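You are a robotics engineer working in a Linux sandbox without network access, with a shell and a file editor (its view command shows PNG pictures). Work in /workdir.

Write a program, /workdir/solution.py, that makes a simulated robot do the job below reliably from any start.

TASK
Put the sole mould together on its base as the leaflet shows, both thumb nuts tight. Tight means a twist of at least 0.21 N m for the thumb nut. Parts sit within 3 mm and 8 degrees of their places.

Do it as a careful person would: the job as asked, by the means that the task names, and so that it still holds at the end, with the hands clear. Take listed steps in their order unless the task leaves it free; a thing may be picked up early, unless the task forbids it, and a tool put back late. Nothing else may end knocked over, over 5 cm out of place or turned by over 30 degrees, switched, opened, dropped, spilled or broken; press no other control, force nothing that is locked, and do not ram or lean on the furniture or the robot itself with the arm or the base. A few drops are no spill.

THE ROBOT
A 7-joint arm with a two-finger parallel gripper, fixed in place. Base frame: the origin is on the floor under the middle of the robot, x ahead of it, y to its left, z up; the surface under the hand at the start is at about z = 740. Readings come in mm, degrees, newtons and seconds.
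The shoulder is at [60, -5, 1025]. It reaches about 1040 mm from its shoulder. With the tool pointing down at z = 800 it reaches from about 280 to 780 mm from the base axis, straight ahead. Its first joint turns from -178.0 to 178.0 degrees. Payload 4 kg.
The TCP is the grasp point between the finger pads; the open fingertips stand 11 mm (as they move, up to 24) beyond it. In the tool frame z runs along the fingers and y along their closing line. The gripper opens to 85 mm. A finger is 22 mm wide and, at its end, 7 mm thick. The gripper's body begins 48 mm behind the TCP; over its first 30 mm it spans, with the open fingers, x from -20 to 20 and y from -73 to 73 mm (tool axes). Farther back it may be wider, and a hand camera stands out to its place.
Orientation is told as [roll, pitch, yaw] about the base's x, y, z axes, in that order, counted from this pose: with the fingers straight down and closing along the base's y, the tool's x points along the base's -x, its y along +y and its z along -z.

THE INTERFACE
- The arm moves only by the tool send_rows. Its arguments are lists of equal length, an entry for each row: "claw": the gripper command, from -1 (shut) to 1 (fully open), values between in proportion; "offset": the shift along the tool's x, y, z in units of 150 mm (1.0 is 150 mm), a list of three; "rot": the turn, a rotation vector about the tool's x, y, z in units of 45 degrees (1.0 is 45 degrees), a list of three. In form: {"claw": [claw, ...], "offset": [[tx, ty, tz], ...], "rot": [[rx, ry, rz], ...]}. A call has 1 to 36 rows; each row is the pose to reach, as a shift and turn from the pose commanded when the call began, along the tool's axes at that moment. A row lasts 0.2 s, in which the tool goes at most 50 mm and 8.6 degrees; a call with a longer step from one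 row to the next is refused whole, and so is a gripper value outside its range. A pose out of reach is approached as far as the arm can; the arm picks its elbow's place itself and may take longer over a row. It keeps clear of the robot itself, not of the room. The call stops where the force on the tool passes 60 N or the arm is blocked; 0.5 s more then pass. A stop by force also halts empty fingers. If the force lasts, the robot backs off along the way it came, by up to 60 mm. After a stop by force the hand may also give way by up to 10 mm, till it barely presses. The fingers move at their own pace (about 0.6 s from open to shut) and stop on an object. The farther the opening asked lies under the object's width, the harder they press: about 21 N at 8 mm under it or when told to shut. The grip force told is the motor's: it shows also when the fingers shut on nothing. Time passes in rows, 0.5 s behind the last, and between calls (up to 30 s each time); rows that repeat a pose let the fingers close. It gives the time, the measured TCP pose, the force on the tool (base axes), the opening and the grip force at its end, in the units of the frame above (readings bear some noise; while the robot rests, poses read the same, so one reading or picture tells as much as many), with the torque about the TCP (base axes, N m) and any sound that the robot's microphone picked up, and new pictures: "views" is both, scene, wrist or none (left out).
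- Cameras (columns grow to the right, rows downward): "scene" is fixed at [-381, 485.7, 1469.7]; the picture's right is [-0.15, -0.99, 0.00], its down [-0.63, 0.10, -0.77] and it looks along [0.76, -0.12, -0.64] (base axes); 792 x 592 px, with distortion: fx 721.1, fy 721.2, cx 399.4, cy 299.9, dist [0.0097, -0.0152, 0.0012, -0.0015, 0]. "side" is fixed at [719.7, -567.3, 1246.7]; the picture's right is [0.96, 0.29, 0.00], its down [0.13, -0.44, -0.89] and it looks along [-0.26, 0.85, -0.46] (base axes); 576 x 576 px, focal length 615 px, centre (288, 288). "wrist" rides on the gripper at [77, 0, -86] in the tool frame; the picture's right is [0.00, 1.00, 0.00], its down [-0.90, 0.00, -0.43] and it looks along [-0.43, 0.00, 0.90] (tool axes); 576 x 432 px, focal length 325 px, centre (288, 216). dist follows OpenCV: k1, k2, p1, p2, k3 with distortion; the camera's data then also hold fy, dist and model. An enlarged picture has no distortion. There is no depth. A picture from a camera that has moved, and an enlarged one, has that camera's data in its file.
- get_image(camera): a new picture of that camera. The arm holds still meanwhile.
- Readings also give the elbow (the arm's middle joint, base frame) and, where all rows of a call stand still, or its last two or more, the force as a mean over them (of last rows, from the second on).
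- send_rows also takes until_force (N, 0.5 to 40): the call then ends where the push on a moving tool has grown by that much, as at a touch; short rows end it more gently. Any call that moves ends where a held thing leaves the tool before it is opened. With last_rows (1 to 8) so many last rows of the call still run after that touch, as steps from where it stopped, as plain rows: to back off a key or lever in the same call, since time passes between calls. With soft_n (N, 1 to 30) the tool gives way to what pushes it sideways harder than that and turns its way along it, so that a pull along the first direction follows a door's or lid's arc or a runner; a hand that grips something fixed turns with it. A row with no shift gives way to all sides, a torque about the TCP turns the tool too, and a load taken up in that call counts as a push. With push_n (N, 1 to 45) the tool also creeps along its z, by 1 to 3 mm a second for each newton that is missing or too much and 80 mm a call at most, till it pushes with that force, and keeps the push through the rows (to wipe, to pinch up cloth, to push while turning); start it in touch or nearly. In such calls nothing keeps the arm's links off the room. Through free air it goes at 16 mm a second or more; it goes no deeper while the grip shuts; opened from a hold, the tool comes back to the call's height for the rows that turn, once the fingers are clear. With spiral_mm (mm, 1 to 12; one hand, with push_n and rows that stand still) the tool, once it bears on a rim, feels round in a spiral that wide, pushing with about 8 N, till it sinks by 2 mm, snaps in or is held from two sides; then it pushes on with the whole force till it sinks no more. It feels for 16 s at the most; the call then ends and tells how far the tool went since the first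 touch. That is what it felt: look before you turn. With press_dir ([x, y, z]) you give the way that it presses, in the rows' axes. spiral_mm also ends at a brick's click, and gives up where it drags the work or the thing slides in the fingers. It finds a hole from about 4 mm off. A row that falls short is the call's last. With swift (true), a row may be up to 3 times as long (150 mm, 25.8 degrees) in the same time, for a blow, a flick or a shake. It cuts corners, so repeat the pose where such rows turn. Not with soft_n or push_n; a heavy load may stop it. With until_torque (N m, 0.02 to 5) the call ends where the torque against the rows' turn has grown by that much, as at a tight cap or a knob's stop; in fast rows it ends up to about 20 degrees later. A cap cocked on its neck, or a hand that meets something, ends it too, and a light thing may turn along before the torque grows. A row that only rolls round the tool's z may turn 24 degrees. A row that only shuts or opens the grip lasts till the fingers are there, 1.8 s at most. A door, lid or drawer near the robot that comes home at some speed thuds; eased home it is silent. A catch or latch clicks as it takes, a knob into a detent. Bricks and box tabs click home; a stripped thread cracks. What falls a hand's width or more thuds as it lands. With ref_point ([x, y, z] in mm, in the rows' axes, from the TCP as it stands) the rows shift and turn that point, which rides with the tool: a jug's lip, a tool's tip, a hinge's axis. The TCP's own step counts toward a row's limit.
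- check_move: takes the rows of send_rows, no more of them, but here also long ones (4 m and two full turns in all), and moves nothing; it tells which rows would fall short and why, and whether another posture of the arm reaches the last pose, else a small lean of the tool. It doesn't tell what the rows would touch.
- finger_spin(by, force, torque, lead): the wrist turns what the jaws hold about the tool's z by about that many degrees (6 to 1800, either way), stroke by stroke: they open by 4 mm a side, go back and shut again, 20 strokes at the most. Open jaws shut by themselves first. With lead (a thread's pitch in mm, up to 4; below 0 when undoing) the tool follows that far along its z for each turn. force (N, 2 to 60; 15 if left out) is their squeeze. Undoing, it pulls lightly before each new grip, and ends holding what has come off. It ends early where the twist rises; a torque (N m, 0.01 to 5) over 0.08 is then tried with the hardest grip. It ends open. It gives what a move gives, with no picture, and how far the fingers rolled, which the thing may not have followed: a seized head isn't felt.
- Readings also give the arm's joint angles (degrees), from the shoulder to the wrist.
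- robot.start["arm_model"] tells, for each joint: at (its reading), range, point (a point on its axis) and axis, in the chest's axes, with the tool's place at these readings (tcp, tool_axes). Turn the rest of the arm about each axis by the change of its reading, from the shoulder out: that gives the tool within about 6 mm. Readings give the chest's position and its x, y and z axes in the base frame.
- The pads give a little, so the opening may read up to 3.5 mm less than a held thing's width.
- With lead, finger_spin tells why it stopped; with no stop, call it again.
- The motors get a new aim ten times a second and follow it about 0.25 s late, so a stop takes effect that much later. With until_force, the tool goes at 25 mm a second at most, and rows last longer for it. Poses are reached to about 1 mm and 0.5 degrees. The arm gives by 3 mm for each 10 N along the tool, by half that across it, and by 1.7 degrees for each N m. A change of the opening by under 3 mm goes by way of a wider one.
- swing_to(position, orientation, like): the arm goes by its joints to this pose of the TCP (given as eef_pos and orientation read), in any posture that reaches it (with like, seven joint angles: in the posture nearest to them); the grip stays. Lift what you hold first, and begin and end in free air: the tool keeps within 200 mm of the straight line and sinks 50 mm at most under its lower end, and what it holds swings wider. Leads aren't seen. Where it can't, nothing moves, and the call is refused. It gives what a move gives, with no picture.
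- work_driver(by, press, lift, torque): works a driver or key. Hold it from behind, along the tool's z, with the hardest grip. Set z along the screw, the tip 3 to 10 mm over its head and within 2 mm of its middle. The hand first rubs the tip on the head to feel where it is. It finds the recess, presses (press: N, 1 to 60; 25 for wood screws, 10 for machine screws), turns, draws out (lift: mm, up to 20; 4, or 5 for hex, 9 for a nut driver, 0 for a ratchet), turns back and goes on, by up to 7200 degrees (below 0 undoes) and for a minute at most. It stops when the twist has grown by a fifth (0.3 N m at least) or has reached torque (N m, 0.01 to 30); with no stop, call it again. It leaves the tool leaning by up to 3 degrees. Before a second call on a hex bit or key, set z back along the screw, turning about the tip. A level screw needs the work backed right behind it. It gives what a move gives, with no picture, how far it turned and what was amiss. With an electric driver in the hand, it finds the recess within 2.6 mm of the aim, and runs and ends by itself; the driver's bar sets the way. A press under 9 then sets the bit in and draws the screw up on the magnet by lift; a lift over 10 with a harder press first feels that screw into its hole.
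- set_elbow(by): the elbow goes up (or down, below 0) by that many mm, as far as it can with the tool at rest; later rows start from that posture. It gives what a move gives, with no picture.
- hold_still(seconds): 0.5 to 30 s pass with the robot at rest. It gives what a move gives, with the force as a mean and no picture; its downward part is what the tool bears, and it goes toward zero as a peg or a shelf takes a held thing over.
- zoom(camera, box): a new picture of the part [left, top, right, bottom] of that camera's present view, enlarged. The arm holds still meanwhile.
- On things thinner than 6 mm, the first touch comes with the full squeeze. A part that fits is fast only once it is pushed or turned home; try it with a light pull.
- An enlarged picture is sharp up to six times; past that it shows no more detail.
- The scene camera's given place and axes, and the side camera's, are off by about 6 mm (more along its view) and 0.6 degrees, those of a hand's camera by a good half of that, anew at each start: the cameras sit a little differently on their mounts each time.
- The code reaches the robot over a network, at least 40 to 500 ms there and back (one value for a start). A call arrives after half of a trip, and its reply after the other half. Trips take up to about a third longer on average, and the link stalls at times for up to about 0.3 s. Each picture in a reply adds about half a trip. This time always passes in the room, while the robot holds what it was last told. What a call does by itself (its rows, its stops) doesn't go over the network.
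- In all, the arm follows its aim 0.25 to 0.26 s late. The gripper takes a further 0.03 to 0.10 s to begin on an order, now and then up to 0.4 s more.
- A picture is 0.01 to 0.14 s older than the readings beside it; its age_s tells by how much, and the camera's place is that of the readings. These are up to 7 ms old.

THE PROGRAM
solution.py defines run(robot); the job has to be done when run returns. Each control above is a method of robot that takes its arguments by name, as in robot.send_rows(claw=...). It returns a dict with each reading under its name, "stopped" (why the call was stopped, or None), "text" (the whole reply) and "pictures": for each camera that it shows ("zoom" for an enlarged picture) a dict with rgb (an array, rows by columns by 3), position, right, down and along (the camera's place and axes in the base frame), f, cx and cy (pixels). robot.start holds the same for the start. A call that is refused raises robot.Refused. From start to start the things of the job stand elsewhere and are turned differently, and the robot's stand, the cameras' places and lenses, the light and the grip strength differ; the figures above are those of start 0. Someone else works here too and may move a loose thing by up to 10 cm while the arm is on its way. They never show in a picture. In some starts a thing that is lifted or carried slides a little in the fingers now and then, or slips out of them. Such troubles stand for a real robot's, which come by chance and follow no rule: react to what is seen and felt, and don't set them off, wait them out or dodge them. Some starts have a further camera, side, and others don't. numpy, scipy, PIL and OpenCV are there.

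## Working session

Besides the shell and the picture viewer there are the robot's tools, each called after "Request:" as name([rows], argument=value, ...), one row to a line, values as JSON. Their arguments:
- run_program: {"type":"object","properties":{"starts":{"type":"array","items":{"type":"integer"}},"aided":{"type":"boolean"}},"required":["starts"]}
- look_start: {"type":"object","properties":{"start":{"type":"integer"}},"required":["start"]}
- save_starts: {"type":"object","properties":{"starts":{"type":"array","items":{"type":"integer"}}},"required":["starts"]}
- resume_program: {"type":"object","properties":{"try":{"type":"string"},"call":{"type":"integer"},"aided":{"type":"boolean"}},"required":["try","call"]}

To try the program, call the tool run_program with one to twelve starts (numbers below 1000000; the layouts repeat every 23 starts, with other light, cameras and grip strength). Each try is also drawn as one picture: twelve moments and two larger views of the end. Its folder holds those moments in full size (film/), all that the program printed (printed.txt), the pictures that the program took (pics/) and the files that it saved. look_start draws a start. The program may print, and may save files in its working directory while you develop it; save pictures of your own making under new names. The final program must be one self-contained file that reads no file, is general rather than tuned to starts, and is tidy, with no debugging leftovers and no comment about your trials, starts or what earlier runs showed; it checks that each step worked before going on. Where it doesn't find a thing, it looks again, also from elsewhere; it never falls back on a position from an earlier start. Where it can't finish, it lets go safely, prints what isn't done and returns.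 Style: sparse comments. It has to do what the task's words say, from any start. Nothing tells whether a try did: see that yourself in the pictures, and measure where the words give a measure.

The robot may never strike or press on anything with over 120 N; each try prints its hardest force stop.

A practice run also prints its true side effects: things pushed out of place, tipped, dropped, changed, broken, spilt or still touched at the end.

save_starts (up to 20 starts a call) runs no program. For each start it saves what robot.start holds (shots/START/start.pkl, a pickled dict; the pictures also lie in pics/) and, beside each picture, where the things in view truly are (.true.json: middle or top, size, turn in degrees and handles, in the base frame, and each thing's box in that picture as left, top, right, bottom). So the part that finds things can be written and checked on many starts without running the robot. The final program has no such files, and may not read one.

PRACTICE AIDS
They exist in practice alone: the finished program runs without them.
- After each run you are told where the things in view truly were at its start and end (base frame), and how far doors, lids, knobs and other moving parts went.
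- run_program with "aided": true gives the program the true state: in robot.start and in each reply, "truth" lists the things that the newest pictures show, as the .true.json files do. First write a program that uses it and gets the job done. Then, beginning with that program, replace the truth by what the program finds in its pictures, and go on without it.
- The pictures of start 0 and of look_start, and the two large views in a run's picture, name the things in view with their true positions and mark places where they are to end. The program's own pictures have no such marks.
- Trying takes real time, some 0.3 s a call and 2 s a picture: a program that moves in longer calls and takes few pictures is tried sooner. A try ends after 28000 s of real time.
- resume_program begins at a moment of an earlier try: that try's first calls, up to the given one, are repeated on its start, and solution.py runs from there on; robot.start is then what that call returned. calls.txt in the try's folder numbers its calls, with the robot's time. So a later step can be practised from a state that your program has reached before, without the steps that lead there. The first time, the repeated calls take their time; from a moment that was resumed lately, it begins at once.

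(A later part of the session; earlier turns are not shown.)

```bash
cd /workdir/dev; cat f_job.py
```

```text
# ---------------------------------------------------------------- the job

ANY_HEIGHT = LEVEL + [0, 0, 6, 0, 0, 0]
SEARCH_ORDER = (RACK, LID, RED, BLUE, WAIST, BALL, HEEL, TOE, NUT, BUSH, CORE, PLUG, PIN, WASHER)
CARRY_HEIGHT = 84
THREAD, PITCH, TIGHT, FIRM = 6.5, 1.25, 0.25, 0.31
ASIDE = [np.zeros(2)] * 2 + [*disc(0.8)[::8], *disc(1.6)[3::6], *disc(2.5)[::4]]


class Job:
    def __init__(self, robot):
        self.robot, self.arm = robot, Arm(robot)
        self.mount, self.light, self.table = np.eye(4), None, 740.0
        self.things, self.fumbles, self.held, self.regrip, self.tight = [], [], None, None, set()
        self.ground = np.zeros((441, 421), np.uint8)

    # ------------------------------------------------------------ moving and looking

    def hanging(self, T):
        """How far the fingers, or what they hold, reach under the TCP."""
        points = [[0, 0, 26]]
        if self.arm.load:
            points += [p for prism in self.held.shape.prisms for z in (prism.low, prism.high)
                       for p in apply(self.held.place, lifted(prism.outline, z))]
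        return T[2, 3] - apply(T, points)[:, 2].min()

    def clear(self, T):
        """The pose, raised till it clears all that is on the table."""
        return raised(T, max(0, self.table + CARRY_HEIGHT + self.hanging(T) - T[2, 3]))

    def move(self, goal, opening=None):
        arm = self.arm
        for _ in range(3):
            if arm.contorted():
                arm.follow(arm.route([within_reach(raised(self.clear(arm.aim), 100))], 24))
                arm.swing(raised(self.clear(tool_pose(polar(480, azimuth(arm.aim[:3, 3]), self.table), 0)), 130))
            stops = [self.clear(T) for T in (arm.aim, goal) if self.clear(T)[2, 3] > T[2, 3] + 1]
            short = arm.follow(arm.route([*stops, goal], 24 if arm.load else 42), opening)
            if arm.reply['stopped']:
                raise Trouble('the arm was stopped on its way')
            arm.lift_elbow()
            if not short:
                break

    def look(self):
        reply = self.robot.get_image(camera='wrist')
        view = View(reply['pictures']['wrist'], self.arm.width, self.mount, self.light)
        self.light = view.light
        self.arm.agree_with(view.tool)
        return view

    def look_from(self, T):
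        self.move(self.clear(T))
        if not self.arm.load and self.arm.opening < 85:
            self.arm.grip(85)
        return self.look()

    def sweep(self, height=230):
        """Pictures of the whole table, to both sides till it ends."""
        views, start = [], azimuth(self.robot.start['eef_pos'])
        for way in (1, -1):
            for k in range(way < 0, 6):
                angle, rings = np.clip(start + 30 * way * k, -100, 100), [(400, 25), (620, 33)]
                pair = [self.look_from(tool_pose(polar(r, angle, self.table + height), 0, tilt))
                        for r, tilt in rings[::1 - k % 2 * 2]]
                views += pair
                ahead = np.array([polar(r, angle + way * a, self.table) for r in range(300, 850, 20) for a in (20, 25)])
                if way * angle == 100 or max(sample(view.colour('table'), view.project(ahead)).mean() for view in pair) < 0.04:
                    break
        return views

    def look_round(self, place):
        return [self.look_from(vantage(place, 270, roll, tilt)) for roll, tilt in ((-70, 0), (0, 16), (70, 0))]

    # ------------------------------------------------------------ keeping stock

    def survey(self):
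        for height in (230, 190, 270):
            try:
                views = self.sweep(height)
                self.find_base(views)
                return self.take_stock(views)
            except Trouble as trouble:
                print(f'Looking again: {trouble}.')
        raise Stuck('the base was not found')

    def find_base(self, views):
        fits = [fit for view in views for fit in find(view, BASE, self.table, ANY_HEIGHT)]
        if not fits:
            raise Trouble('the base is not in sight')
        pose = max(fits, key=lambda f: f.quality * f.seen).pose
        for roll, tilt, aside in ((-105, 0, 0), (-35, 25, 45), (35, 0, -45), (105, 20, 0), (0, 12, -45), (0, 5, 45)):
            views.append(self.look_from(vantage(apply(pose, [0, 0, PLATE]), 250, roll, tilt) @ shift(y=aside)))
            for fit in find(views[-1], BASE, pose[2, 3], ANY_HEIGHT, pose[:3, 3], 130)[:1]:
                fits.append(fit)
                pose = flat(*fit.pose[:2, 3], self.table, heading(fit.pose))
        fits = [Fit(fit.view, BASE, fit.pose, [9, 9, 9, 2, 2, 2], span=2) for fit in fits if apart(fit.pose, pose) < 20]
        if len(fits) < 4:
            raise Trouble('the base is not seen clearly')
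        mount, pose, miss = calibrate(fits)
        self.note('mount', len(fits), np.round(unscrew(mount), 2).tolist(), pose[:3, 3], round(heading(pose), 2), round(miss, 2))
        if miss > 1.5:
            raise Trouble('the views of the base disagree')
        self.mount, self.table, self.base = mount, pose[2, 3], Thing(BASE, pose)
        self.things = [self.base]
        for view in views:
            view.remount(self.mount)

    def of(self, shape, loose=True):
        return [t for t in self.things if t.shape is shape and not (loose and t.host)]

    def missing(self, shape):
        wanted = max(1, sum(step[0] is shape for step in STEPS))
        return wanted > len(self.of(shape, False)) + bool(self.arm.load and self.held.shape is shape)

    def taken(self, pose):
        """Whether a known thing fills that place."""
        return any(cv2.pointPolygonTest(prism.outline.astype(np.float32), point[:2].tolist(), True) > -3 and point[2] < prism.high - 2
                   for thing in self.things if thing.shape is not RACK or pose[2, 3] < self.table + 2
                   for point in [apply(inv(thing.pose), pose[:3, 3])] for prism in thing.shape.prisms)

    def floor(self, shape, pose):
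        """The height under which a part in a hole is out of sight."""
        return self.table + 20 if shape is PIN and pose[2, 3] > self.table + 2 else 0

    def votes(self, views, shape, T):
        """How many of the views show the shape standing at that place."""
        return sum(bool(find(view, shape, T[2, 3], near=T[:3, 3], within=4, floor=self.floor(shape, T))) for view in views)

    def racked(self, views, shape):
        """The slots of the rack that are seen to hold a part which isn't in stock."""
        for T in (rack.pose @ shift(*slot) for rack in self.of(RACK) for slot in RACKED.get(shape, ())):
            if not self.taken(T) and any(self.votes([view], shape, T) for view in views):
                yield T

    def standing(self, views, shape, z):
        """The poses in which a part that isn't in stock is seen to stand on the height z, the sure ones first."""
        fits = []
        for view in views:
            fits += find(view, shape, z)
            yield from (fit.pose for fit in fits if fit.quality * fit.seen > 0.85 and not self.taken(fit.pose))
        yield from (fit.pose for fit in sorted(fits, key=lambda f: -f.quality * f.seen) if not self.taken(fit.pose))

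    def take_stock(self, views):
        """Lists the parts that the views show, and what they show of the table."""
        for shape in SEARCH_ORDER:
            poses = chain(self.racked(views, shape), self.standing(views, shape, self.table))
            while self.missing(shape) and (pose := next(poses, None)) is not None:
                self.things.append(Thing(shape, pose))
        for view in views:
            _, uv = plan_view(view, GROUND_LOW, GROUND_LOW + GROUND_CELL * (np.array(self.ground.shape[::-1]) - 1), GROUND_CELL, self.table)
            self.ground |= sample(view.colour('table'), uv) > 0.7
        for thing in self.things:
            stamp(self.ground, layers(thing.shape.face, thing.pose), GROUND_LOW, GROUND_CELL)
        solid = cv2.morphologyEx(self.ground, cv2.MORPH_CLOSE, np.ones((9, 9)))
        self.off_table = cv2.distanceTransform(1 - solid, cv2.DIST_L2, 3) * GROUND_CELL
        self.note('stock')

    def search(self, shape):
        """Looks for a missing part, first round the hand and then all over the table."""
        last = np.r_[self.arm.pose[:2, 3], self.table]
        for height in (None, 200, None, 250):
            views = self.sweep(height) if height else self.look_round(last)
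            for pose in self.racked(views, shape):
                return self.things.append(Thing(shape, pose))
            areas = [polar(r, a, self.table) for r in (450, 700) for a in range(-100, 101, 25)] if height else [last]
            fits = []
            for area in sorted(areas, key=lambda area: norm(area - last)):
                relief, near = self.relief(shift(*area)), [view for view in views if norm(view.eye[:2] - area[:2]) < 350]
                if len(near) > 1 and all(fit.merit < 0.82 for fit in fits):
                    fits += Search(near, shape, self.things, relief).best()
            self.note('found', shape.name, [(round(f.merit, 2), apply(f.pose, shape.middle), round(slant(f.pose))) for f in fits])
            if any(self.inspect(shape, fit.pose) for fit in sorted(fits, key=lambda f: -f.merit)[:3] if fit.merit > 0.5):
                return
            for z in (self.table, self.table + PLATE) if shape is PIN else (self.table,):
                for pose in islice((T for T in self.standing(views, shape, z) if self.votes(views, shape, T) > 1), 2):
                    if self.votes(self.look_round(pose[:3, 3]), shape, pose) > 1 + (shape is PIN):
                        return self.things.append(Thing(shape, pose)) if shape is PIN else self.admit(shape, pose)
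        raise Stuck(f'the {shape.name} was not found')

    def inspect(self, shape, guess):
        """Looks closely at what may be a missing part; tells whether it was, and has been taken into stock."""
        middle = apply(guess, shape.middle)
        views = [self.look_from(vantage(middle, 215 + 0.5 * shape.size, roll, tilt)) for roll, tilt in ((-85, -6), (0, 10), (85, -6))]
        search = Search(views, shape, self.things, self.relief(shift(*middle)))
        fits = search.turned(guess)
        if max(fit.merit for fit in fits) < 0.82:
            fits += search.best(3)
        best = max(fits, key=lambda f: f.merit)
        self.note('inspect', shape.name, [round(f.merit, 2) for f in fits], apply(best.pose, shape.middle), best.pose[:3, 2] * 100)
        if best.merit > 0.68:
            mirrored = shape is PLUG and best.pose[:3, 2] @ guess[:3, 2] < 0
            self.admit(shape, flipped(shape, best.pose) if mirrored else best.pose)
        return best.merit > 0.68

    def magnify(self, place, reach):
        """An enlarged picture of a place, from above."""
        view = self.look_from(vantage(place, 170, 0, 20))
        middle, half = view.project(place), reach * view.f / norm(place - view.eye)
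        box = np.clip([middle - half, middle + half], 0, view.size).astype(int).ravel().tolist()
        return View(self.robot.zoom(camera='wrist', box=box)['pictures']['zoom'], self.arm.width, self.mount, self.light)

    def admit(self, shape, pose):
        """Takes a part back into stock, after making sure which end is which."""
        middle, on_end = apply(pose, shape.middle), abs(pose[2, 2]) > 0.7
        if shape is PLUG and on_end:
            top = middle + UP * shape.height / 2
            ink = lettering(self.magnify(top, 20), top)
            self.note('ink', ink)
            wrong = (ink > 0.06) != (pose[2, 2] > 0)
        elif shape is PIN and not on_end:
            lead = taper_lead(self.magnify(middle, 34), pose)
            self.note('taper', lead)
            wrong = lead < 0
        else:
            wrong = shape in REVERSIBLE and pose[2, 2] < 0
        pose = flipped(shape, pose) if wrong else pose
        relief = self.relief(pose)
        under = relief.under(apply(pose, shape.surface), relief.solid)
        floor = max(float(np.median(under)), self.table)
        level = slant(pose) < (12 if np.ptp(under) < 1 and shape.size < 60 else 2.5) and abs(middle[2] - floor - shape.middle[2]) < 3.5
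        if level and (floor < self.table + 1 or shape.drop):
            pose = flat(*middle[:2], floor, heading(pose)) @ shift(*-shape.middle[:2])
        self.things.append(Thing(shape, pose, fallen=not level or floor > self.table + 1))

    def relief(self, pose, without=None):
        return Relief([t for t in self.things if t is not without], pose[:3, 3], self.table, self.off_table, self.fumbles)

    def spot(self, thing, view, within):
        """Looks for a loose thing round its last place and takes over what is seen."""
        pose, others = thing.pose, [t for t in self.of(thing.shape) if t is not thing]
        fits = find(view, thing.shape, pose[2, 3], near=pose[:3, 3], within=within, floor=self.floor(thing.shape, pose))
        fits = [fit for fit in fits if all(apart(fit.pose, t.pose) > 10 for t in others)]
        if fits:
            thing.place = min((fits[0].pose @ spin for spin in headings(thing.shape)), key=lambda T: abs(heading(inv(pose) @ T)))
        return bool(fits)

    def screen(self, view, thing, *more):
        """The pixels in which the fingers, their load or other parts of the mould hide the thing."""
        bodies = [t for t in (*self.things, *more) if (t.host or t.fallen) and t is not thing]
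        if self.arm.load:
            bodies.append(Thing(self.held.shape, view.tool @ self.held.place))
        return view.hidden(bodies, thing.pose[2, 3] + thing.shape.face.high)

    def track(self, thing, view, *more):
        """Renews the pose of the base or of a part on it; tells whether the view shows it well enough for that."""
        fit = Fit(view, thing.shape, thing.pose, hidden=self.screen(view, thing, *more), span=2 if thing.host else 3)
        self.note('track', fit, thing)
        if fit.quality < 0.6 or fit.seen < 0.06:
            return False
        change = unscrew(inv(thing.pose) @ fit.pose)
        trust = 1 if norm(change[:2]) > 2 else np.clip(2.5 * fit.seen, 0.4, 0.9)
        thing.place = thing.place @ screw(trust * change)
        return True

    def track_base(self, view):
        """Makes sure of the base's pose, from other sides if need be; tells whether this view did."""
        if self.track(self.base, view):
            return True
        for roll, x, y in ((0, 0, 80), (0, 0, -80), (-60, 0, 0), (60, 0, 0)):
            T = self.clear(flat(*view.tool[:3, 3], 0) @ turn(z=roll) @ shift(*-view.tool[:3, 3]) @ view.tool @ shift(x, y))
            if strain(T) < 1 and self.track(self.base, self.look_from(T)):
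                return False
        last = self.base.pose
        for view in self.look_round(last[:3, 3]):
            for guess in [fit.pose for fit in find(view, BASE, self.table, near=last[:3, 3], within=140)] + [last]:
                self.base.place = guess
                fit = Fit(view, BASE, guess, hidden=self.screen(view, self.base), span=8)
< truncated lines 269-277 >
...e was such a grip."""
        shape = thing.shape
        for _ in range(3):
            before = thing.pose
            plan = Plan(shape, before, self.relief(before), seat, self.relief(seat, thing))
            direct = plan.cost < 10
            if not direct:
                plan = Plan(shape, before, self.relief(before))
            self.note('plan', plan, direct)
            if plan.cost > BARRED:
                thing.fallen = True
                raise Trouble(f'the {shape.name} is hemmed in')
            view = self.look_from(raised(plan.pick(before), 110 if shape.reach > 50 else 75))
            if not self.spot(thing, view, 8) and not (before[2, 3] < self.table + 2 and self.spot(thing, view, 130)):
                self.things.remove(thing)
                raise Trouble(f'the {shape.name} is not where it was')
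            self.note('seen', view, thing, before)
            if apart(before, thing.pose) < 8 and (not shape.turns or abs(heading(inv(before) @ thing.pose)) < 8):
                break
        self.grasp(thing, plan)
        return direct

    def grasp(self, thing, plan):
        arm, shape, pick = self.arm, thing.shape, plan.pick(thing.pose)
        self.things.remove(thing)
        self.fumbles.append(pick)
        arm.line(raised(pick, 40), opening=plan.opening)
        if arm.line(raised(pick, -0.6 * shape.drop), step=3, until_force=5) and arm.pose[2, 3] > pick[2, 3] + 3:
            raise Trouble(f'the fingers met something beside the {shape.name}')
        arm.grip(0)
        self.note('grip', pick)
        if not -4.5 - 0.25 * plan.width * thing.fallen < arm.width - plan.width < 5 + 3 * thing.fallen:
            arm.grip(plan.opening)
            raise Trouble(f'the fingers missed the {shape.name}')
        self.fumbles.pop()
        self.held = Thing(shape, inv(arm.pose) @ pick @ inv(plan.grip), fallen=thing.fallen)
        arm.load = arm.width

    def stand_up(self, thing):
        """Lays a fallen part down again, upright or else a quarter turn nearer to that."""
        plan = Regrip(thing.shape, thing.pose, self.relief(thing.pose), self.relief(thing.pose, thing))
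        if plan.cost > BARRED:
            self.things.remove(thing)
            raise Trouble(f'the fallen {thing.shape.name} is out of reach')
        self.note('regrip', thing, plan)
        self.move(self.clear(plan.pick(thing.pose)), plan.opening)
        self.grasp(thing, plan)
        self.regrip = plan
        self.set_down()

    def see_held(self, view):
        """Renews the held part's place in the fingers; gives how far it has slid or swung in them."""
        shape, hold, slack = self.held.shape, self.held.place, [2, 2, 0.7, 1.5, 1.5, 3]
        best = Fit(view, shape, view.tool @ hold, slack)
        self.note('held', best, hold)
        pads, merit = shift(z=tip_reach(self.arm.width) - 6), best.support + 0.1
        for x, z, angle in product((0, -4, 4), (0, 2.5, 5, 8), (0, -3, 3, -7, 7, -13, 13)):
            doubt = (0.01 * (abs(x) + z) + 0.005 * abs(angle)) * min(1, 30 / shape.size)
            if merit < 1 - doubt:
                fit = Fit(view, shape, view.tool @ shift(x, 0, z) @ pads @ turn(y=angle) @ inv(pads) @ hold, slack)
                if fit.support - doubt > merit:
                    best, merit = fit, fit.support - doubt
                    self.note('slid', best, hold)
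        self.held.place = inv(view.tool) @ best.pose
        return unlike(shape, hold, self.held.place)

    def lower(self, goal, touches):
        """Lowers the held part by light touches, each a little aside of the last; gives how far it stays over the goal."""
        arm, entry, goal = self.arm, self.held.shape.entry, raised(goal, self.held.shape.drop)
        self.move(raised(goal, max(self.clear(goal)[2, 3], arm.aim[2, 3]) - goal[2, 3]))
        for height in (entry + 10, entry + 5):
            arm.line(raised(goal, height), step=10)
        centre, lowest, misses = np.zeros(2), entry, 0
        while misses < touches:
            aside = centre + ASIDE[misses]
            arm.line(shift(*aside, -3) @ goal, step=1.1, until_force=3.5)
            height = arm.pose[2, 3] - goal[2, 3]
            self.note('down', goal, aside)
            if height < 2:
                break
            centre, lowest, misses = (aside, height, 1) if height < lowest - 2.5 else (centre, lowest, misses + 1)
            if misses < touches:
                arm.follow([raised(arm.aim, 2.5), shift(*centre + ASIDE[misses], height + 2.5) @ goal], until_force=20)
        return height

    def let_go(self, gap):
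        arm = self.arm
        arm.line(raised(arm.aim, max(0, arm.pose[2, 3] - arm.aim[2, 3] - 0.5)))
        arm.grip(arm.load + gap + 1)
        arm.line(raised(arm.aim, 70))

    def free_poses(self, shape, rest):
        """Poses on bare table with room for the part and the fingers, the handiest first."""
        bare = cv2.morphologyEx(self.ground, cv2.MORPH_CLOSE, np.ones((3, 3)))
        for thing in self.things:
            stamp(bare, layers(thing.shape.face, thing.pose), GROUND_LOW, GROUND_CELL, 0)
        room, rated = cv2.distanceTransform(bare, cv2.DIST_L2, 3) * GROUND_CELL, []
        points = np.vstack([shape.surface[::1 + len(shape.surface) // 60], shape.middle])
        for r, angle, yaw in product(range(440, 700, 30), range(-100, 101, 4), range(0, 360, 30)):
            pose = flat(*polar(r, angle, self.table), azimuth(polar(r, angle, 0)) + yaw) @ rest
            clearance = sample(room, (apply(pose, points)[:, :2] - GROUND_LOW) / GROUND_CELL + 0.5)
            margin = min(clearance.min(), clearance[-1] - 20, 50)
            if margin > 12:
                rated.append((apart(pose, self.arm.pose) / 150 + abs(r - 550) / 80 + 80 / margin, pose))
        return [pose for _, pose in sorted(rated, key=lambda option: option[0])]

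    def set_down(self, seat=None):
        """Puts the held part on a free place of the table, so that it can go on from there."""
        arm, shape, hold = self.arm, self.held.shape, self.held.place
        rest, left = (self.regrip.rest, self.regrip.left) if self.held.fallen else (np.eye(4), 0)
        options = []
        for pose in self.free_poses(shape, rest)[:400]:
            if len(options) > 24 or len(options) > 5 and min(option[0] for option in options) < 5:
                break
            if max(strain(raised(pose @ inv(hold), z)) for z in (0, 90)) > 1.1:
                continue
            relief = self.relief(pose)
            cost = relief.cost(raised(pose @ inv(hold), shape.drop), arm.load + 4) + 0.05 * len(options)
            if cost < BARRED and seat is not None:
                cost += Plan(shape, pose, relief, seat, self.relief(seat)).cost
            elif cost < BARRED and left:
                cost += min(Regrip(shape, pose, relief, relief).cost - 12 * (left - 1), 60) / 2
            options.append((cost, pose))
        if not options:
            raise Stuck(f'there is no room for the {shape.name}')
        cost, pose = min(options, key=lambda option: option[0])
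        self.note('setdown', round(cost, 1), len(options), pose[:3, 3], round(radius(pose[:3, 3])), round(roll_of(pose @ inv(hold))))
        self.move(self.clear(pose @ inv(hold)))
        if not self.held.fallen:
            self.see_held(self.look())
        goal = pose @ inv(self.held.place)
        arm.line(raised(goal, 25))
        arm.line(raised(goal, -5), step=3, until_force=4)
        self.note('laid', goal)
        self.let_go(12)
        if self.held.fallen and not left:
            self.admit(shape, pose)
        elif not left or not self.inspect(shape, pose):
            self.things.append(Thing(shape, pose, fallen=left > 0))

    def fetch(self, shape, seat):
        """Takes up a part in a grip that brings it to the seat."""
        for _ in range(8):
            if self.missing(shape):
                self.search(shape)
            thing = min(self.of(shape), key=lambda t: (not t.fallen, radius(t.pose[:3, 3])))
            if thing.fallen:
                self.stand_up(thing)
            elif self.take(thing, seat):
                return
            else:
                self.set_down(seat)
        raise Trouble(f'no grip takes the {shape.name} to its seat')

    def put_in(self, shape, host, offset):
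        """Brings a part to its seat on the host and leaves it there."""
        arm, thing = self.arm, Thing(shape, offset, host)
        if self.missing(shape) and apart(arm.pose, thing.pose) < 30 and all(self.seated(thing)):
            self.things.append(thing)
            return thing
        self.fetch(shape, thing.pose)
        for touches in (8, 20):
            cost, seat, gap = drop_off(shape, host.pose @ offset, self.held.place, arm.load, self.relief(host.pose))
            place = inv(host.pose) @ seat
            view = self.look_from(seat @ inv(self.held.place))
            if self.see_held(view) > 8 and shape.reach > 50:
                raise Trouble(f'the {shape.name} has slid in the fingers')
            if not self.track_base(view):
                view = self.look_from(host.pose @ place @ inv(self.held.place))
                self.see_held(view)
                self.track(self.base, view)
            if host is not self.base:
                self.track(host, view)
            if self.lower(host.pose @ place @ inv(self.held.place), touches) < min(2 + touches / 8, shape.entry - 3):
                break
        else:
            raise Trouble(f'the {shape.name} does not go in')
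        self.let_go(gap)
        thing.place = place
        if not any(self.seated(thing)):
            raise Trouble(f'the {shape.name} is not in its seat')
        self.things.append(thing)
        return thing

    def seated(self, thing):
        """Tells, view by view, whether a part is seen in its seat."""
        place = thing.pose[:3, 3]
        for T in (self.arm.aim, vantage(place, 200, -60, 0), vantage(place, 200, 60, 0)):
            view = self.look_from(T)
            self.track(self.base, view, thing)
            height = 4 if thing.shape is NUT else 0.7
            fit = Fit(view, thing.shape, thing.pose, [1, 1, height, 1, 1, 1], self.screen(view, thing), floor=self.table + PLATE)
            self.note('placed', fit, thing)
            yield fit.quality > 0.5 and apart(fit.pose, thing.pose) < 2.5

    def tighten(self, nut, travel=np.inf):
        """Runs the nut down stroke by stroke, by that far or else till the twist shows that it is tight."""
        arm, centre = self.arm, shift(*nut.pose[:3, 3])
        cost, angle, grip = stroke(centre, self.relief(centre))
        self.note('stroke', cost, angle, slant(grip @ DOWN), roll_of(centre @ grip))
        if cost > BARRED:
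            raise Stuck('a thumb nut is out of reach')
        self.move(self.clear(centre @ grip), 46)
        arm.line(raised(centre @ grip, 3), step=5, until_force=8)
        heights, twists, bearing = [], [], nut in self.tight
        for _ in range(int(10 * 360 / angle)):
            fit = Fit(self.look(), NUT, centre, [0.3, 0.3, 3, 0.01, 0.01, 1])
            self.note('nut', fit, nut)
            if fit.quality > 0.5:
                heights.append(fit.pose[2, 3])
                centre = shift(*centre[:2, 3], heights[-1])
                nut.place = raised(nut.place, heights[-1] - nut.pose[2, 3])
                if heights[0] - heights[-1] > travel:
                    break
            arm.line(centre @ grip)
            arm.grip(0)
            if not 23 < arm.width < 31:
                arm.grip(46)
                raise Trouble('the fingers missed the thumb nut')
            if bearing:
                twists.append(self.twist(centre, grip, min(angle, 52)))
                bearing = twists[-1] > 0.13
            else:
                arc = [centre @ shift(z=-PITCH * a / 360) @ turn(z=-a) @ grip for a in np.arange(7.5, angle + 1, 7.5)]
                bearing = arm.follow(arc, until_torque=0.14)
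                self.note('turned', arc[-1], arm.reply['wrist_torque'], arm.reply['joint angles'][2::2])
            arm.grip(46)
            if twists and max(twists) > max(TIGHT, FIRM - 0.01 * len(twists)):
                self.tight.add(nut)
                break
            turned = (20 - heading(arm.aim @ inv(centre @ grip))) % 360 - 20
            back = np.linspace(turned, 0, int(abs(turned) / 22) + 2)[1:]
            arm.follow([centre @ turn(z=-a) @ grip for a in (*back, 0)], swift=True)
            arm.lift_elbow()
        else:
            raise Trouble('the thumb nut does not come tight')
        arm.line(raised(arm.aim, 70))

    def twist(self, centre, grip, angle):
        """Turns a nut that bears in small steps; gives the greatest twist that it has held at rest."""
        twists = [0.0]
        for turned in np.arange(3, angle, 3):
            self.arm.follow([centre @ turn(z=-turned) @ grip], until_force=40)
            twists.append(self.arm.reply['wrist_torque'][2])
            if twists[-1] > FIRM:
                break
        self.note('twists', twists, self.arm.width, self.arm.reply['grip_force'], self.arm.force)
        return max(twists)

    def recover(self):
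        self.move(self.clear(self.arm.aim))
        if self.arm.load:
            self.set_down()

    def insist(self, step, *arguments):
        for attempt in range(12):
            try:
                if attempt:
                    self.recover()
                return step(*arguments)
            except Trouble as trouble:
                print(f'Trying again: {trouble}.')
        raise Stuck('a step has failed time and again')

    def assemble(self):
        for shape, host, offset in STEPS:
            self.note('step', shape)
            thing = self.insist(self.put_in, shape, self.of(host, False)[0], raised(offset, THREAD * (shape is NUT)))
            if shape is NUT and self.of(NUT):
                # One nut alone would lever the lid up: it stops short of its washer till the other one bears.
                self.insist(self.tighten, thing, THREAD - 1)
        second, first = thing, next(t for t in self.of(NUT, False) if t is not thing)
        for nut in (second, first, second):
            self.insist(self.tighten, nut)

    def withdraw(self):
        """Lays down what is still held and takes the open hand well clear."""
        try:
            self.recover()
        except (Trouble, Stuck):
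            if self.arm.load:
                self.arm.line(raised(self.arm.aim, -300), step=5, until_force=4)
                self.let_go(12)
        self.arm.line(within_reach(raised(self.clear(self.arm.aim), 90)), opening=85)

    def undone(self):
        shapes = dict.fromkeys(step[0] for step in STEPS)
        short = [s.name for s in shapes if sum(step[0] is s for step in STEPS) > sum(bool(t.host) for t in self.of(s, False))]
        return [f'putting in the {name}' for name in short] + ['tightening the thumb nuts'] * (len(self.tight) < 2)

    def note(self, *args):
        pass
```

```bash
cd /workdir/dev; sed -n 260,285p f_job.py; cat g_run.py; cat c_shapes.py
```

```text
        for roll, x, y in ((0, 0, 80), (0, 0, -80), (-60, 0, 0), (60, 0, 0)):
            T = self.clear(flat(*view.tool[:3, 3], 0) @ turn(z=roll) @ shift(*-view.tool[:3, 3]) @ view.tool @ shift(x, y))
            if strain(T) < 1 and self.track(self.base, self.look_from(T)):
                return False
        last = self.base.pose
        for view in self.look_round(last[:3, 3]):
            for guess in [fit.pose for fit in find(view, BASE, self.table, near=last[:3, 3], within=140)] + [last]:
                self.base.place = guess
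                fit = Fit(view, BASE, guess, hidden=self.screen(view, self.base), span=8)
                if fit.quality > 0.7 and fit.seen > 0.2:
                    self.base.place = fit.pose
                    return False
        raise Trouble('the base is not where it was')

    # ------------------------------------------------------------ handling

    def take(self, thing, seat):
        """Grips the thing so that it can go to the seat; tells whether there was such a grip."""
        shape = thing.shape
        for _ in range(3):
            before = thing.pose
            plan = Plan(shape, before, self.relief(before), seat, self.relief(seat, thing))
            direct = plan.cost < 10
            if not direct:
                plan = Plan(shape, before, self.relief(before))
            self.note('plan', plan, direct)

def run(robot):
    job = Job(robot)
    try:
        job.survey()
        job.assemble()
    except (Stuck, robot.Refused) as reason:
        print(f'Giving up: {reason}.')
    job.withdraw()
    print('Not done: ' + ', '.join(job.undone()) + '.' if job.undone() else 'The mould is together and both thumb nuts are tight.')
# ---------------------------------------------------------------- parts

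def disc(r, x=0.0, y=0.0):
    a = (np.arange(48) + 0.5) * np.pi / 24
    return np.c_[x + r * np.cos(a), y + r * np.sin(a)]


def slab(length, width, r, x=0.0, y=0.0):
    return disc(r, x, y) + np.sign(disc(1)) * [length / 2 - r, width / 2 - r]


def pairs(*numbers):
    return np.reshape(numbers, (-1, 2)).astype(float)


def lifted(xy, z):
    return np.c_[xy, np.full(len(xy), float(z))]


def trace(polygon):
    """Points spread along a closed polygon, and the outward normals there."""
    sides = np.roll(polygon, -1, 0) - polygon
    ends = np.r_[0, np.cumsum(norm(sides))]
    count = int(np.clip(ends[-1], 20, 70 + ends[-1] / 5))
    at = (np.arange(count) + 0.5) * ends[-1] / count
    i = np.searchsorted(ends, at) - 1
    along = sides[i] / norm(sides[i])[:, None]
    sense = np.sign(cv2.contourArea(polygon.astype(np.float32), True))
    return polygon[i] + along * (at - ends[i])[:, None], sense * along[:, ::-1] * [1, -1]


class Prism:
    """An upright piece of a part; holes are (x, y, radius), marks are polygons on its top alone."""

    def __init__(self, outline, low, high, holes=(), marks=(), shows='top sides foot'):
        self.outline, self.low, self.high, self.shows = outline, low, high, shows
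        self.holes = [disc(r, x, y) for x, y, r in holes]
        self.rim = trace(outline)
        self.inner = [trace(p) for p in [*self.holes, *marks]]
        sides = np.roll(outline, -1, 0) - outline
        self.walls = sides[:, ::-1] * [1, -1] / norm(sides)[:, None] * np.sign(cv2.contourArea(outline.astype(np.float32), True))
        self.sharp = (self.walls * np.roll(self.walls, 1, 0)).sum(1) < 0.7
        self.corners = np.vstack([lifted(outline, low), lifted(outline, high)])
        self.levels = np.linspace(low, high, 2 + int((high - low) / 2.5))

    def edges(self, eye):
        """Points, directions and kinds (0 rim, 1 hole or mark, 2 side) of the edges turned to the eye."""
        (xy, out), far, lines = self.rim, norm(eye), []
        wall = ((eye[:2] - xy) * out).sum(1) * max(self.high - self.low, 6 * (eye[2] < 0.7 * far)) > 1.5 * far
        for name, z, rise, inner in (('top', self.high, eye[2] - self.high, self.inner),
                                     ('foot', self.low, self.low - eye[2], self.inner[:len(self.holes)])):
            if name in self.shows:
                lines.append((xy, out, z, 0) if rise > 0 else (xy[wall], out[wall], z, 2))
            lines += [(p, n, z, 1) for p, n in inner if rise > 0.3 * far]
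        rows = [np.column_stack([lifted(p, z), -n[:, 1], n[:, 0], np.tile([0, kind], (len(p), 1))]) for p, n, z, kind in lines]
        if 'sides' in self.shows and norm(eye[:2]) > (0.6 if self.sharp.any() else 0.25) * far:
            facing = ((eye[:2] - self.outline) * self.walls).sum(1) > 0
            uprights = self.outline[(facing != np.roll(facing, 1)) | (facing & self.sharp)]
            rows += [[(x, y, z, 0, 0, 1, 2) for z in np.arange(self.low + 1, self.high - 0.5, 1.5)] for x, y in uprights]
        return np.vstack([np.zeros((0, 7)), *rows])


class Shape:
    """A kind of part, its origin on its underside. Its face is the prism that it is known by.

    Grips are (x, y, closing direction, width, height of the fingertips); turns counts its equal headings,
    0 for a round part; entry is how high over its seat it meets its guides. The fingertips stand out
    under a thin part, which so has a small drop left when they touch down.
    """

    def __init__(self, name, colour, prisms, grips=(), entry=0, turns=1, face=0, spot=None):
        self.name, self.colour, self.grips, self.entry, self.turns, self.spot = name, colour, grips, entry, turns, spot
        self.face = prisms[face]
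        self.prisms = sorted(prisms, key=lambda p: -p.high)
        self.height = self.prisms[0].high
        self.drop = 3.5 if self.height < 6 else 0
        self.reach = max(norm(p.outline).max() for p in prisms)
        grid = np.linspace(-self.reach, self.reach, 25 if self.reach > 50 else 13)
        depth = {(x, y): min([cv2.pointPolygonTest(self.face.outline.astype(np.float32), (x, y), True)] +
                             [-cv2.pointPolygonTest(h.astype(np.float32), (x, y), True) for h in self.face.holes])
                 for x in grid for y in grid}
        self.skin = np.array([p for p, d in depth.items() if d > 1.2])
        self.corners = np.vstack([p.corners for p in prisms])
        self.middle = np.array([*self.skin.mean(0), self.height / 2])
        self.size = norm(self.corners - self.middle).max()
        self.surface = np.vstack([lifted(self.skin, z) for z in (self.face.low, self.face.high)] +
                                 [lifted(p.rim[0][::2], z) for p in prisms for z in np.linspace(p.low, p.high, 2 + int(p.high - p.low) // 6)])


def sole_piece(name, x, y, outline, holes, grips, entry=12, colour='grey', height=12):
    """A flat part that is given in the base's axes, and its place on the base."""
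    prism = Prism(outline - [x, y], 0, height, [(a - x, b - y, r) for a, b, r in holes])
    shape = Shape(name, colour, [prism], [(a - x, b - y, *rest) for a, b, *rest in grips], entry)
    shape.seat = shift(x, y)
    return shape


PIN_HOLES = [(x, y) for x in (-74, 74) for y in (-36, 36)]
STUDS = [(-104, 0), (104, 0)]
DOWELS = [(-61, -2, 18.7), (-47, -2, 18.7), (-27, -7, 8.7), (-3, 6, 8.7), (22, 14, 8.7), (22, -14, 8.7),
          (51, 13, 8.7), (51, -7, 8.7)]
PLATE = 20.0
PRINTS = {'grey': slab(78, 10, 1, 0, -55.5), 'brass': pairs(104, -43, 104, -57, 124, -50)}

BASE = Shape('base', 'navy', [
    Prism(slab(256, 124, 3), 0, PLATE, [(x, y, 5.3) for x, y in PIN_HOLES], [PRINTS['brass']]),
    *[Prism(disc(3.9, x, y), PLATE, PLATE + 52, shows='') for x, y in STUDS],
    *[Prism(disc(2.5, x, y), PLATE, PLATE + h, shows='') for x, y, h in DOWELS]], spot=(110, -50, 'brass'))
HEEL = sole_piece('heel insert', -55, -2, pairs(
    -70.4, 10.7, -72.1, 8.6, -73.7, 5.6, -74.8, 1.8, -75.2, -1.5, -75.1, -3.5, -73.8, -8.6, -72.3, -11.9, -69.9, -14.8,
    -66.9, -17.1, -62.8, -19, -55.6, -20.6, -49.3, -21.1, -34.7, -20.9, -34.7, 15.1, -40.9, 16.5, -48.4, 17.3,
    -51.8, 17.3, -59.2, 16.2, -62.5, 15.4, -67, 13.4),
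    [(-61, -2, 3), (-47, -2, 3)], [(-49, -1.9, 90, 38.4, 2.5), (-55, -2, 0, 40.5, 2.5)], 19)
WAIST = sole_piece('waist insert', -15, -3, pairs(
    3, 20, -3.8, 15.7, -7.3, 13.9, -11.1, 12.6, -15, 11.8, -19, 11.6, -22.5, 11.9, -33.3, 14.3, -33.3, -20.9,
    -26.3, -20.9, -18.8, -21.8, -7.7, -23.7, 3, -26.1),
    [(-27, -7, 3), (-3, 6, 3), (-15, -2, 6.6)], [(-21.5, -4.3, 85, 36, 2.5), (-15.15, -3, 0, 36.3, 2.5)])
BALL = sole_piece('ball insert', 22, 0, pairs(
    39.4, 28.5, 32.8, 28.4, 18.4, 26.6, 13.9, 25.5, 10.3, 24.1, 7.1, 22.5, 4.6, 20.9, 4.6, -26.6, 10.6, -27.9,
    13.8, -28.2, 18.3, -28.2, 33, -26.6, 39.4, -25.2),
    [(22, 14, 3), (22, -14, 3)], [(24, -0.2, 97, 54.7, 2.5), (22, 0, 0, 34.8, 2.5)])
TOE = sole_piece('toe insert', 58, 2, pairs(
    65.7, 22.6, 60.6, 24.8, 55.2, 26.3, 44.1, 28, 41, 28.2, 41, -24.6, 45, -23.1, 51, -20.4, 55.1, -18.3, 58.9, -16,
    62.4, -13.5, 65.9, -10.6, 68.8, -7.6, 71.5, -3.9, 73.7, 1.1, 74.8, 4.7, 75.2, 6.5, 75.2, 9.1, 73.7, 13.9,
    71.8, 17.4, 69.2, 20.3),
    [(51, 13, 3), (51, -7, 3)], [(58.1, 6, 0, 34.2, 2.5), (45.1, 1.3, 81, 52.2, 2.5)])
RED = sole_piece('red side frame', 0, 36, pairs(
    -90, 48, -90, 0.7, -77, 0.7, -75, 6.6, -72.6, 10.6, -68.1, 14.5, -62.1, 17.1, -56.1, 18.2, -48.1, 18.6, -38.1, 17.4,
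    -23.1, 13.7, -19.1, 13.3, -15.1, 13.5, -11.2, 14.4, -8.2, 15.6, 6.8, 24.3, 12.9, 26.9, 17.9, 28.1, 34.9, 30.2,
    39.9, 30.3, 55.9, 27.9, 62.9, 25.6, 67, 23.7, 69.9, 21.7, 73.4, 17.8, 75, 14.8, 76.7, 9.8, 76.7, 5.8, 75.6, 0.7,
    90, 0.7, 90, 48),
    [(-74, 36, 5.8), (74, 36, 5.8)], [(-16, 30.65, 90, 34.7, 14.5)], 36, 'red', 24)
BLUE = sole_piece('blue side frame', 0, -36, pairs(
    90, -48, 90, -0.9, 75, -0.9, 72.9, -5.3, 70.8, -8.3, 67.2, -12.1, 64.4, -14.5, 56.4, -19.8, 44.3, -25.5,
    39.3, -27.2, 33.3, -28.5, 17.2, -30.2, 10.2, -29.6, -3.7, -26.3, -22.8, -23.2, -29.9, -22.9, -51.8, -23.1,
    -55.8, -22.6, -62.8, -21.1, -65.8, -19.8, -70.7, -16.4, -73.3, -13.5, -75.4, -9.5, -76.7, -4.5, -77, -0.9,
    -90, -0.9, -90, -48),
    [(-74, -36, 5.8), (74, -36, 5.8)], [(17, -38.5, 90, 19.2, 14)], 36, 'blue', 24)
CORE = Shape('heel core', 'orange', [Prism(slab(27.6, 19.6, 5), 0, 9, [(-7, 0, 3.1), (7, 0, 3.1)])],
             [(0, 0, 90, 19.6, 2), (0, 0, 0, 27.6, 2)], 7, turns=2)
LID = Shape('lid', 'grey', [
    Prism(slab(236, 96, 4), 0, 8, [(x, y, 5.7) for x, y in PIN_HOLES] + [(x, y, 5.2) for x, y in STUDS]),
    Prism(slab(60, 32, 4), 8, 24, [(0, 0, 5.57)])], [(0, 0, 90, 32, 10.5), (0, 0, 0, 60, 10.5)], 28, turns=2)
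PLUG = Shape('size plug', 'brass', [Prism(disc(5.6), 20, 20.8, shows='top'), Prism(disc(5.85), 0.6, 20, shows='sides foot')],
             [(0, 0, 0, 11.8, 13.5)], 12, turns=0)
PIN = Shape('guide pin', 'grey', [Prism(disc(3.6), 48, 51, shows='top'), Prism(disc(5), 2, 48, shows='sides foot')],
            [(0, 0, 0, 10, 33)], 15, turns=0)
BUSH = Shape('sprue bush', 'brass', [Prism(disc(10.8), 14.8, 25.6, marks=[disc(5.7)]), Prism(disc(4.8), 0.3, 14, shows='sides foot')],
             [(0, 0, 0, 22, 16)], 14, turns=0)
WASHER = Shape('washer', 'grey', [Prism(disc(11), 0, 4, [(0, 0, 4.4)], shows='top foot')],
               [(0, 0, 0, 22, -1.5), (0, 0, 0, 22, 0.7)], 20, turns=0)
NUT = Shape('thumb nut', 'black', [Prism(disc(14.05), 6, 16, [(0, 0, 4.3)]), Prism(disc(10), 0, 6, [(0, 0, 4.3)], shows='foot')],
            [(0, 0, 0, 28, 4)], 10, turns=0)
RACK = Shape('rack', 'wood', [Prism(slab(200, 100, 4), 0, 20, [(75, -25, 6)]),
                              *[Prism(slab(12, 33, 1, x, -25), 20, 27.2, shows='') for x in (-49, 11)]])
REVERSIBLE = (CORE, WASHER)
RACKED = {PIN: [(x, 25, 4) for x in (-75, -25, 25, 75)], WASHER: [(x, -25, 27.3) for x in (-49, 11)]}

# In the leaflet's order: the part, the part that takes it, and its seat there.
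STEPS = [(WAIST, BASE, raised(WAIST.seat, PLATE)), (HEEL, BASE, raised(HEEL.seat, PLATE)),
         (TOE, BASE, raised(TOE.seat, PLATE)), (BALL, BASE, raised(BALL.seat, PLATE)),
         (CORE, BASE, shift(-54, -2, PLATE + 12)), (PLUG, WAIST, shift(0, 1, 0)),
         *[(PIN, BASE, shift(x, y, 4.9)) for x, y in PIN_HOLES],
         (BLUE, BASE, raised(BLUE.seat, PLATE)), (RED, BASE, raised(RED.seat, PLATE)),
         (LID, BASE, shift(z=PLATE + 24)), (BUSH, LID, shift(z=10)),
         *[(WASHER, BASE, shift(x, y, PLATE + 32)) for x, y in STUDS],
         *[(NUT, BASE, shift(x, y, PLATE + 36)) for x, y in STUDS]]
```

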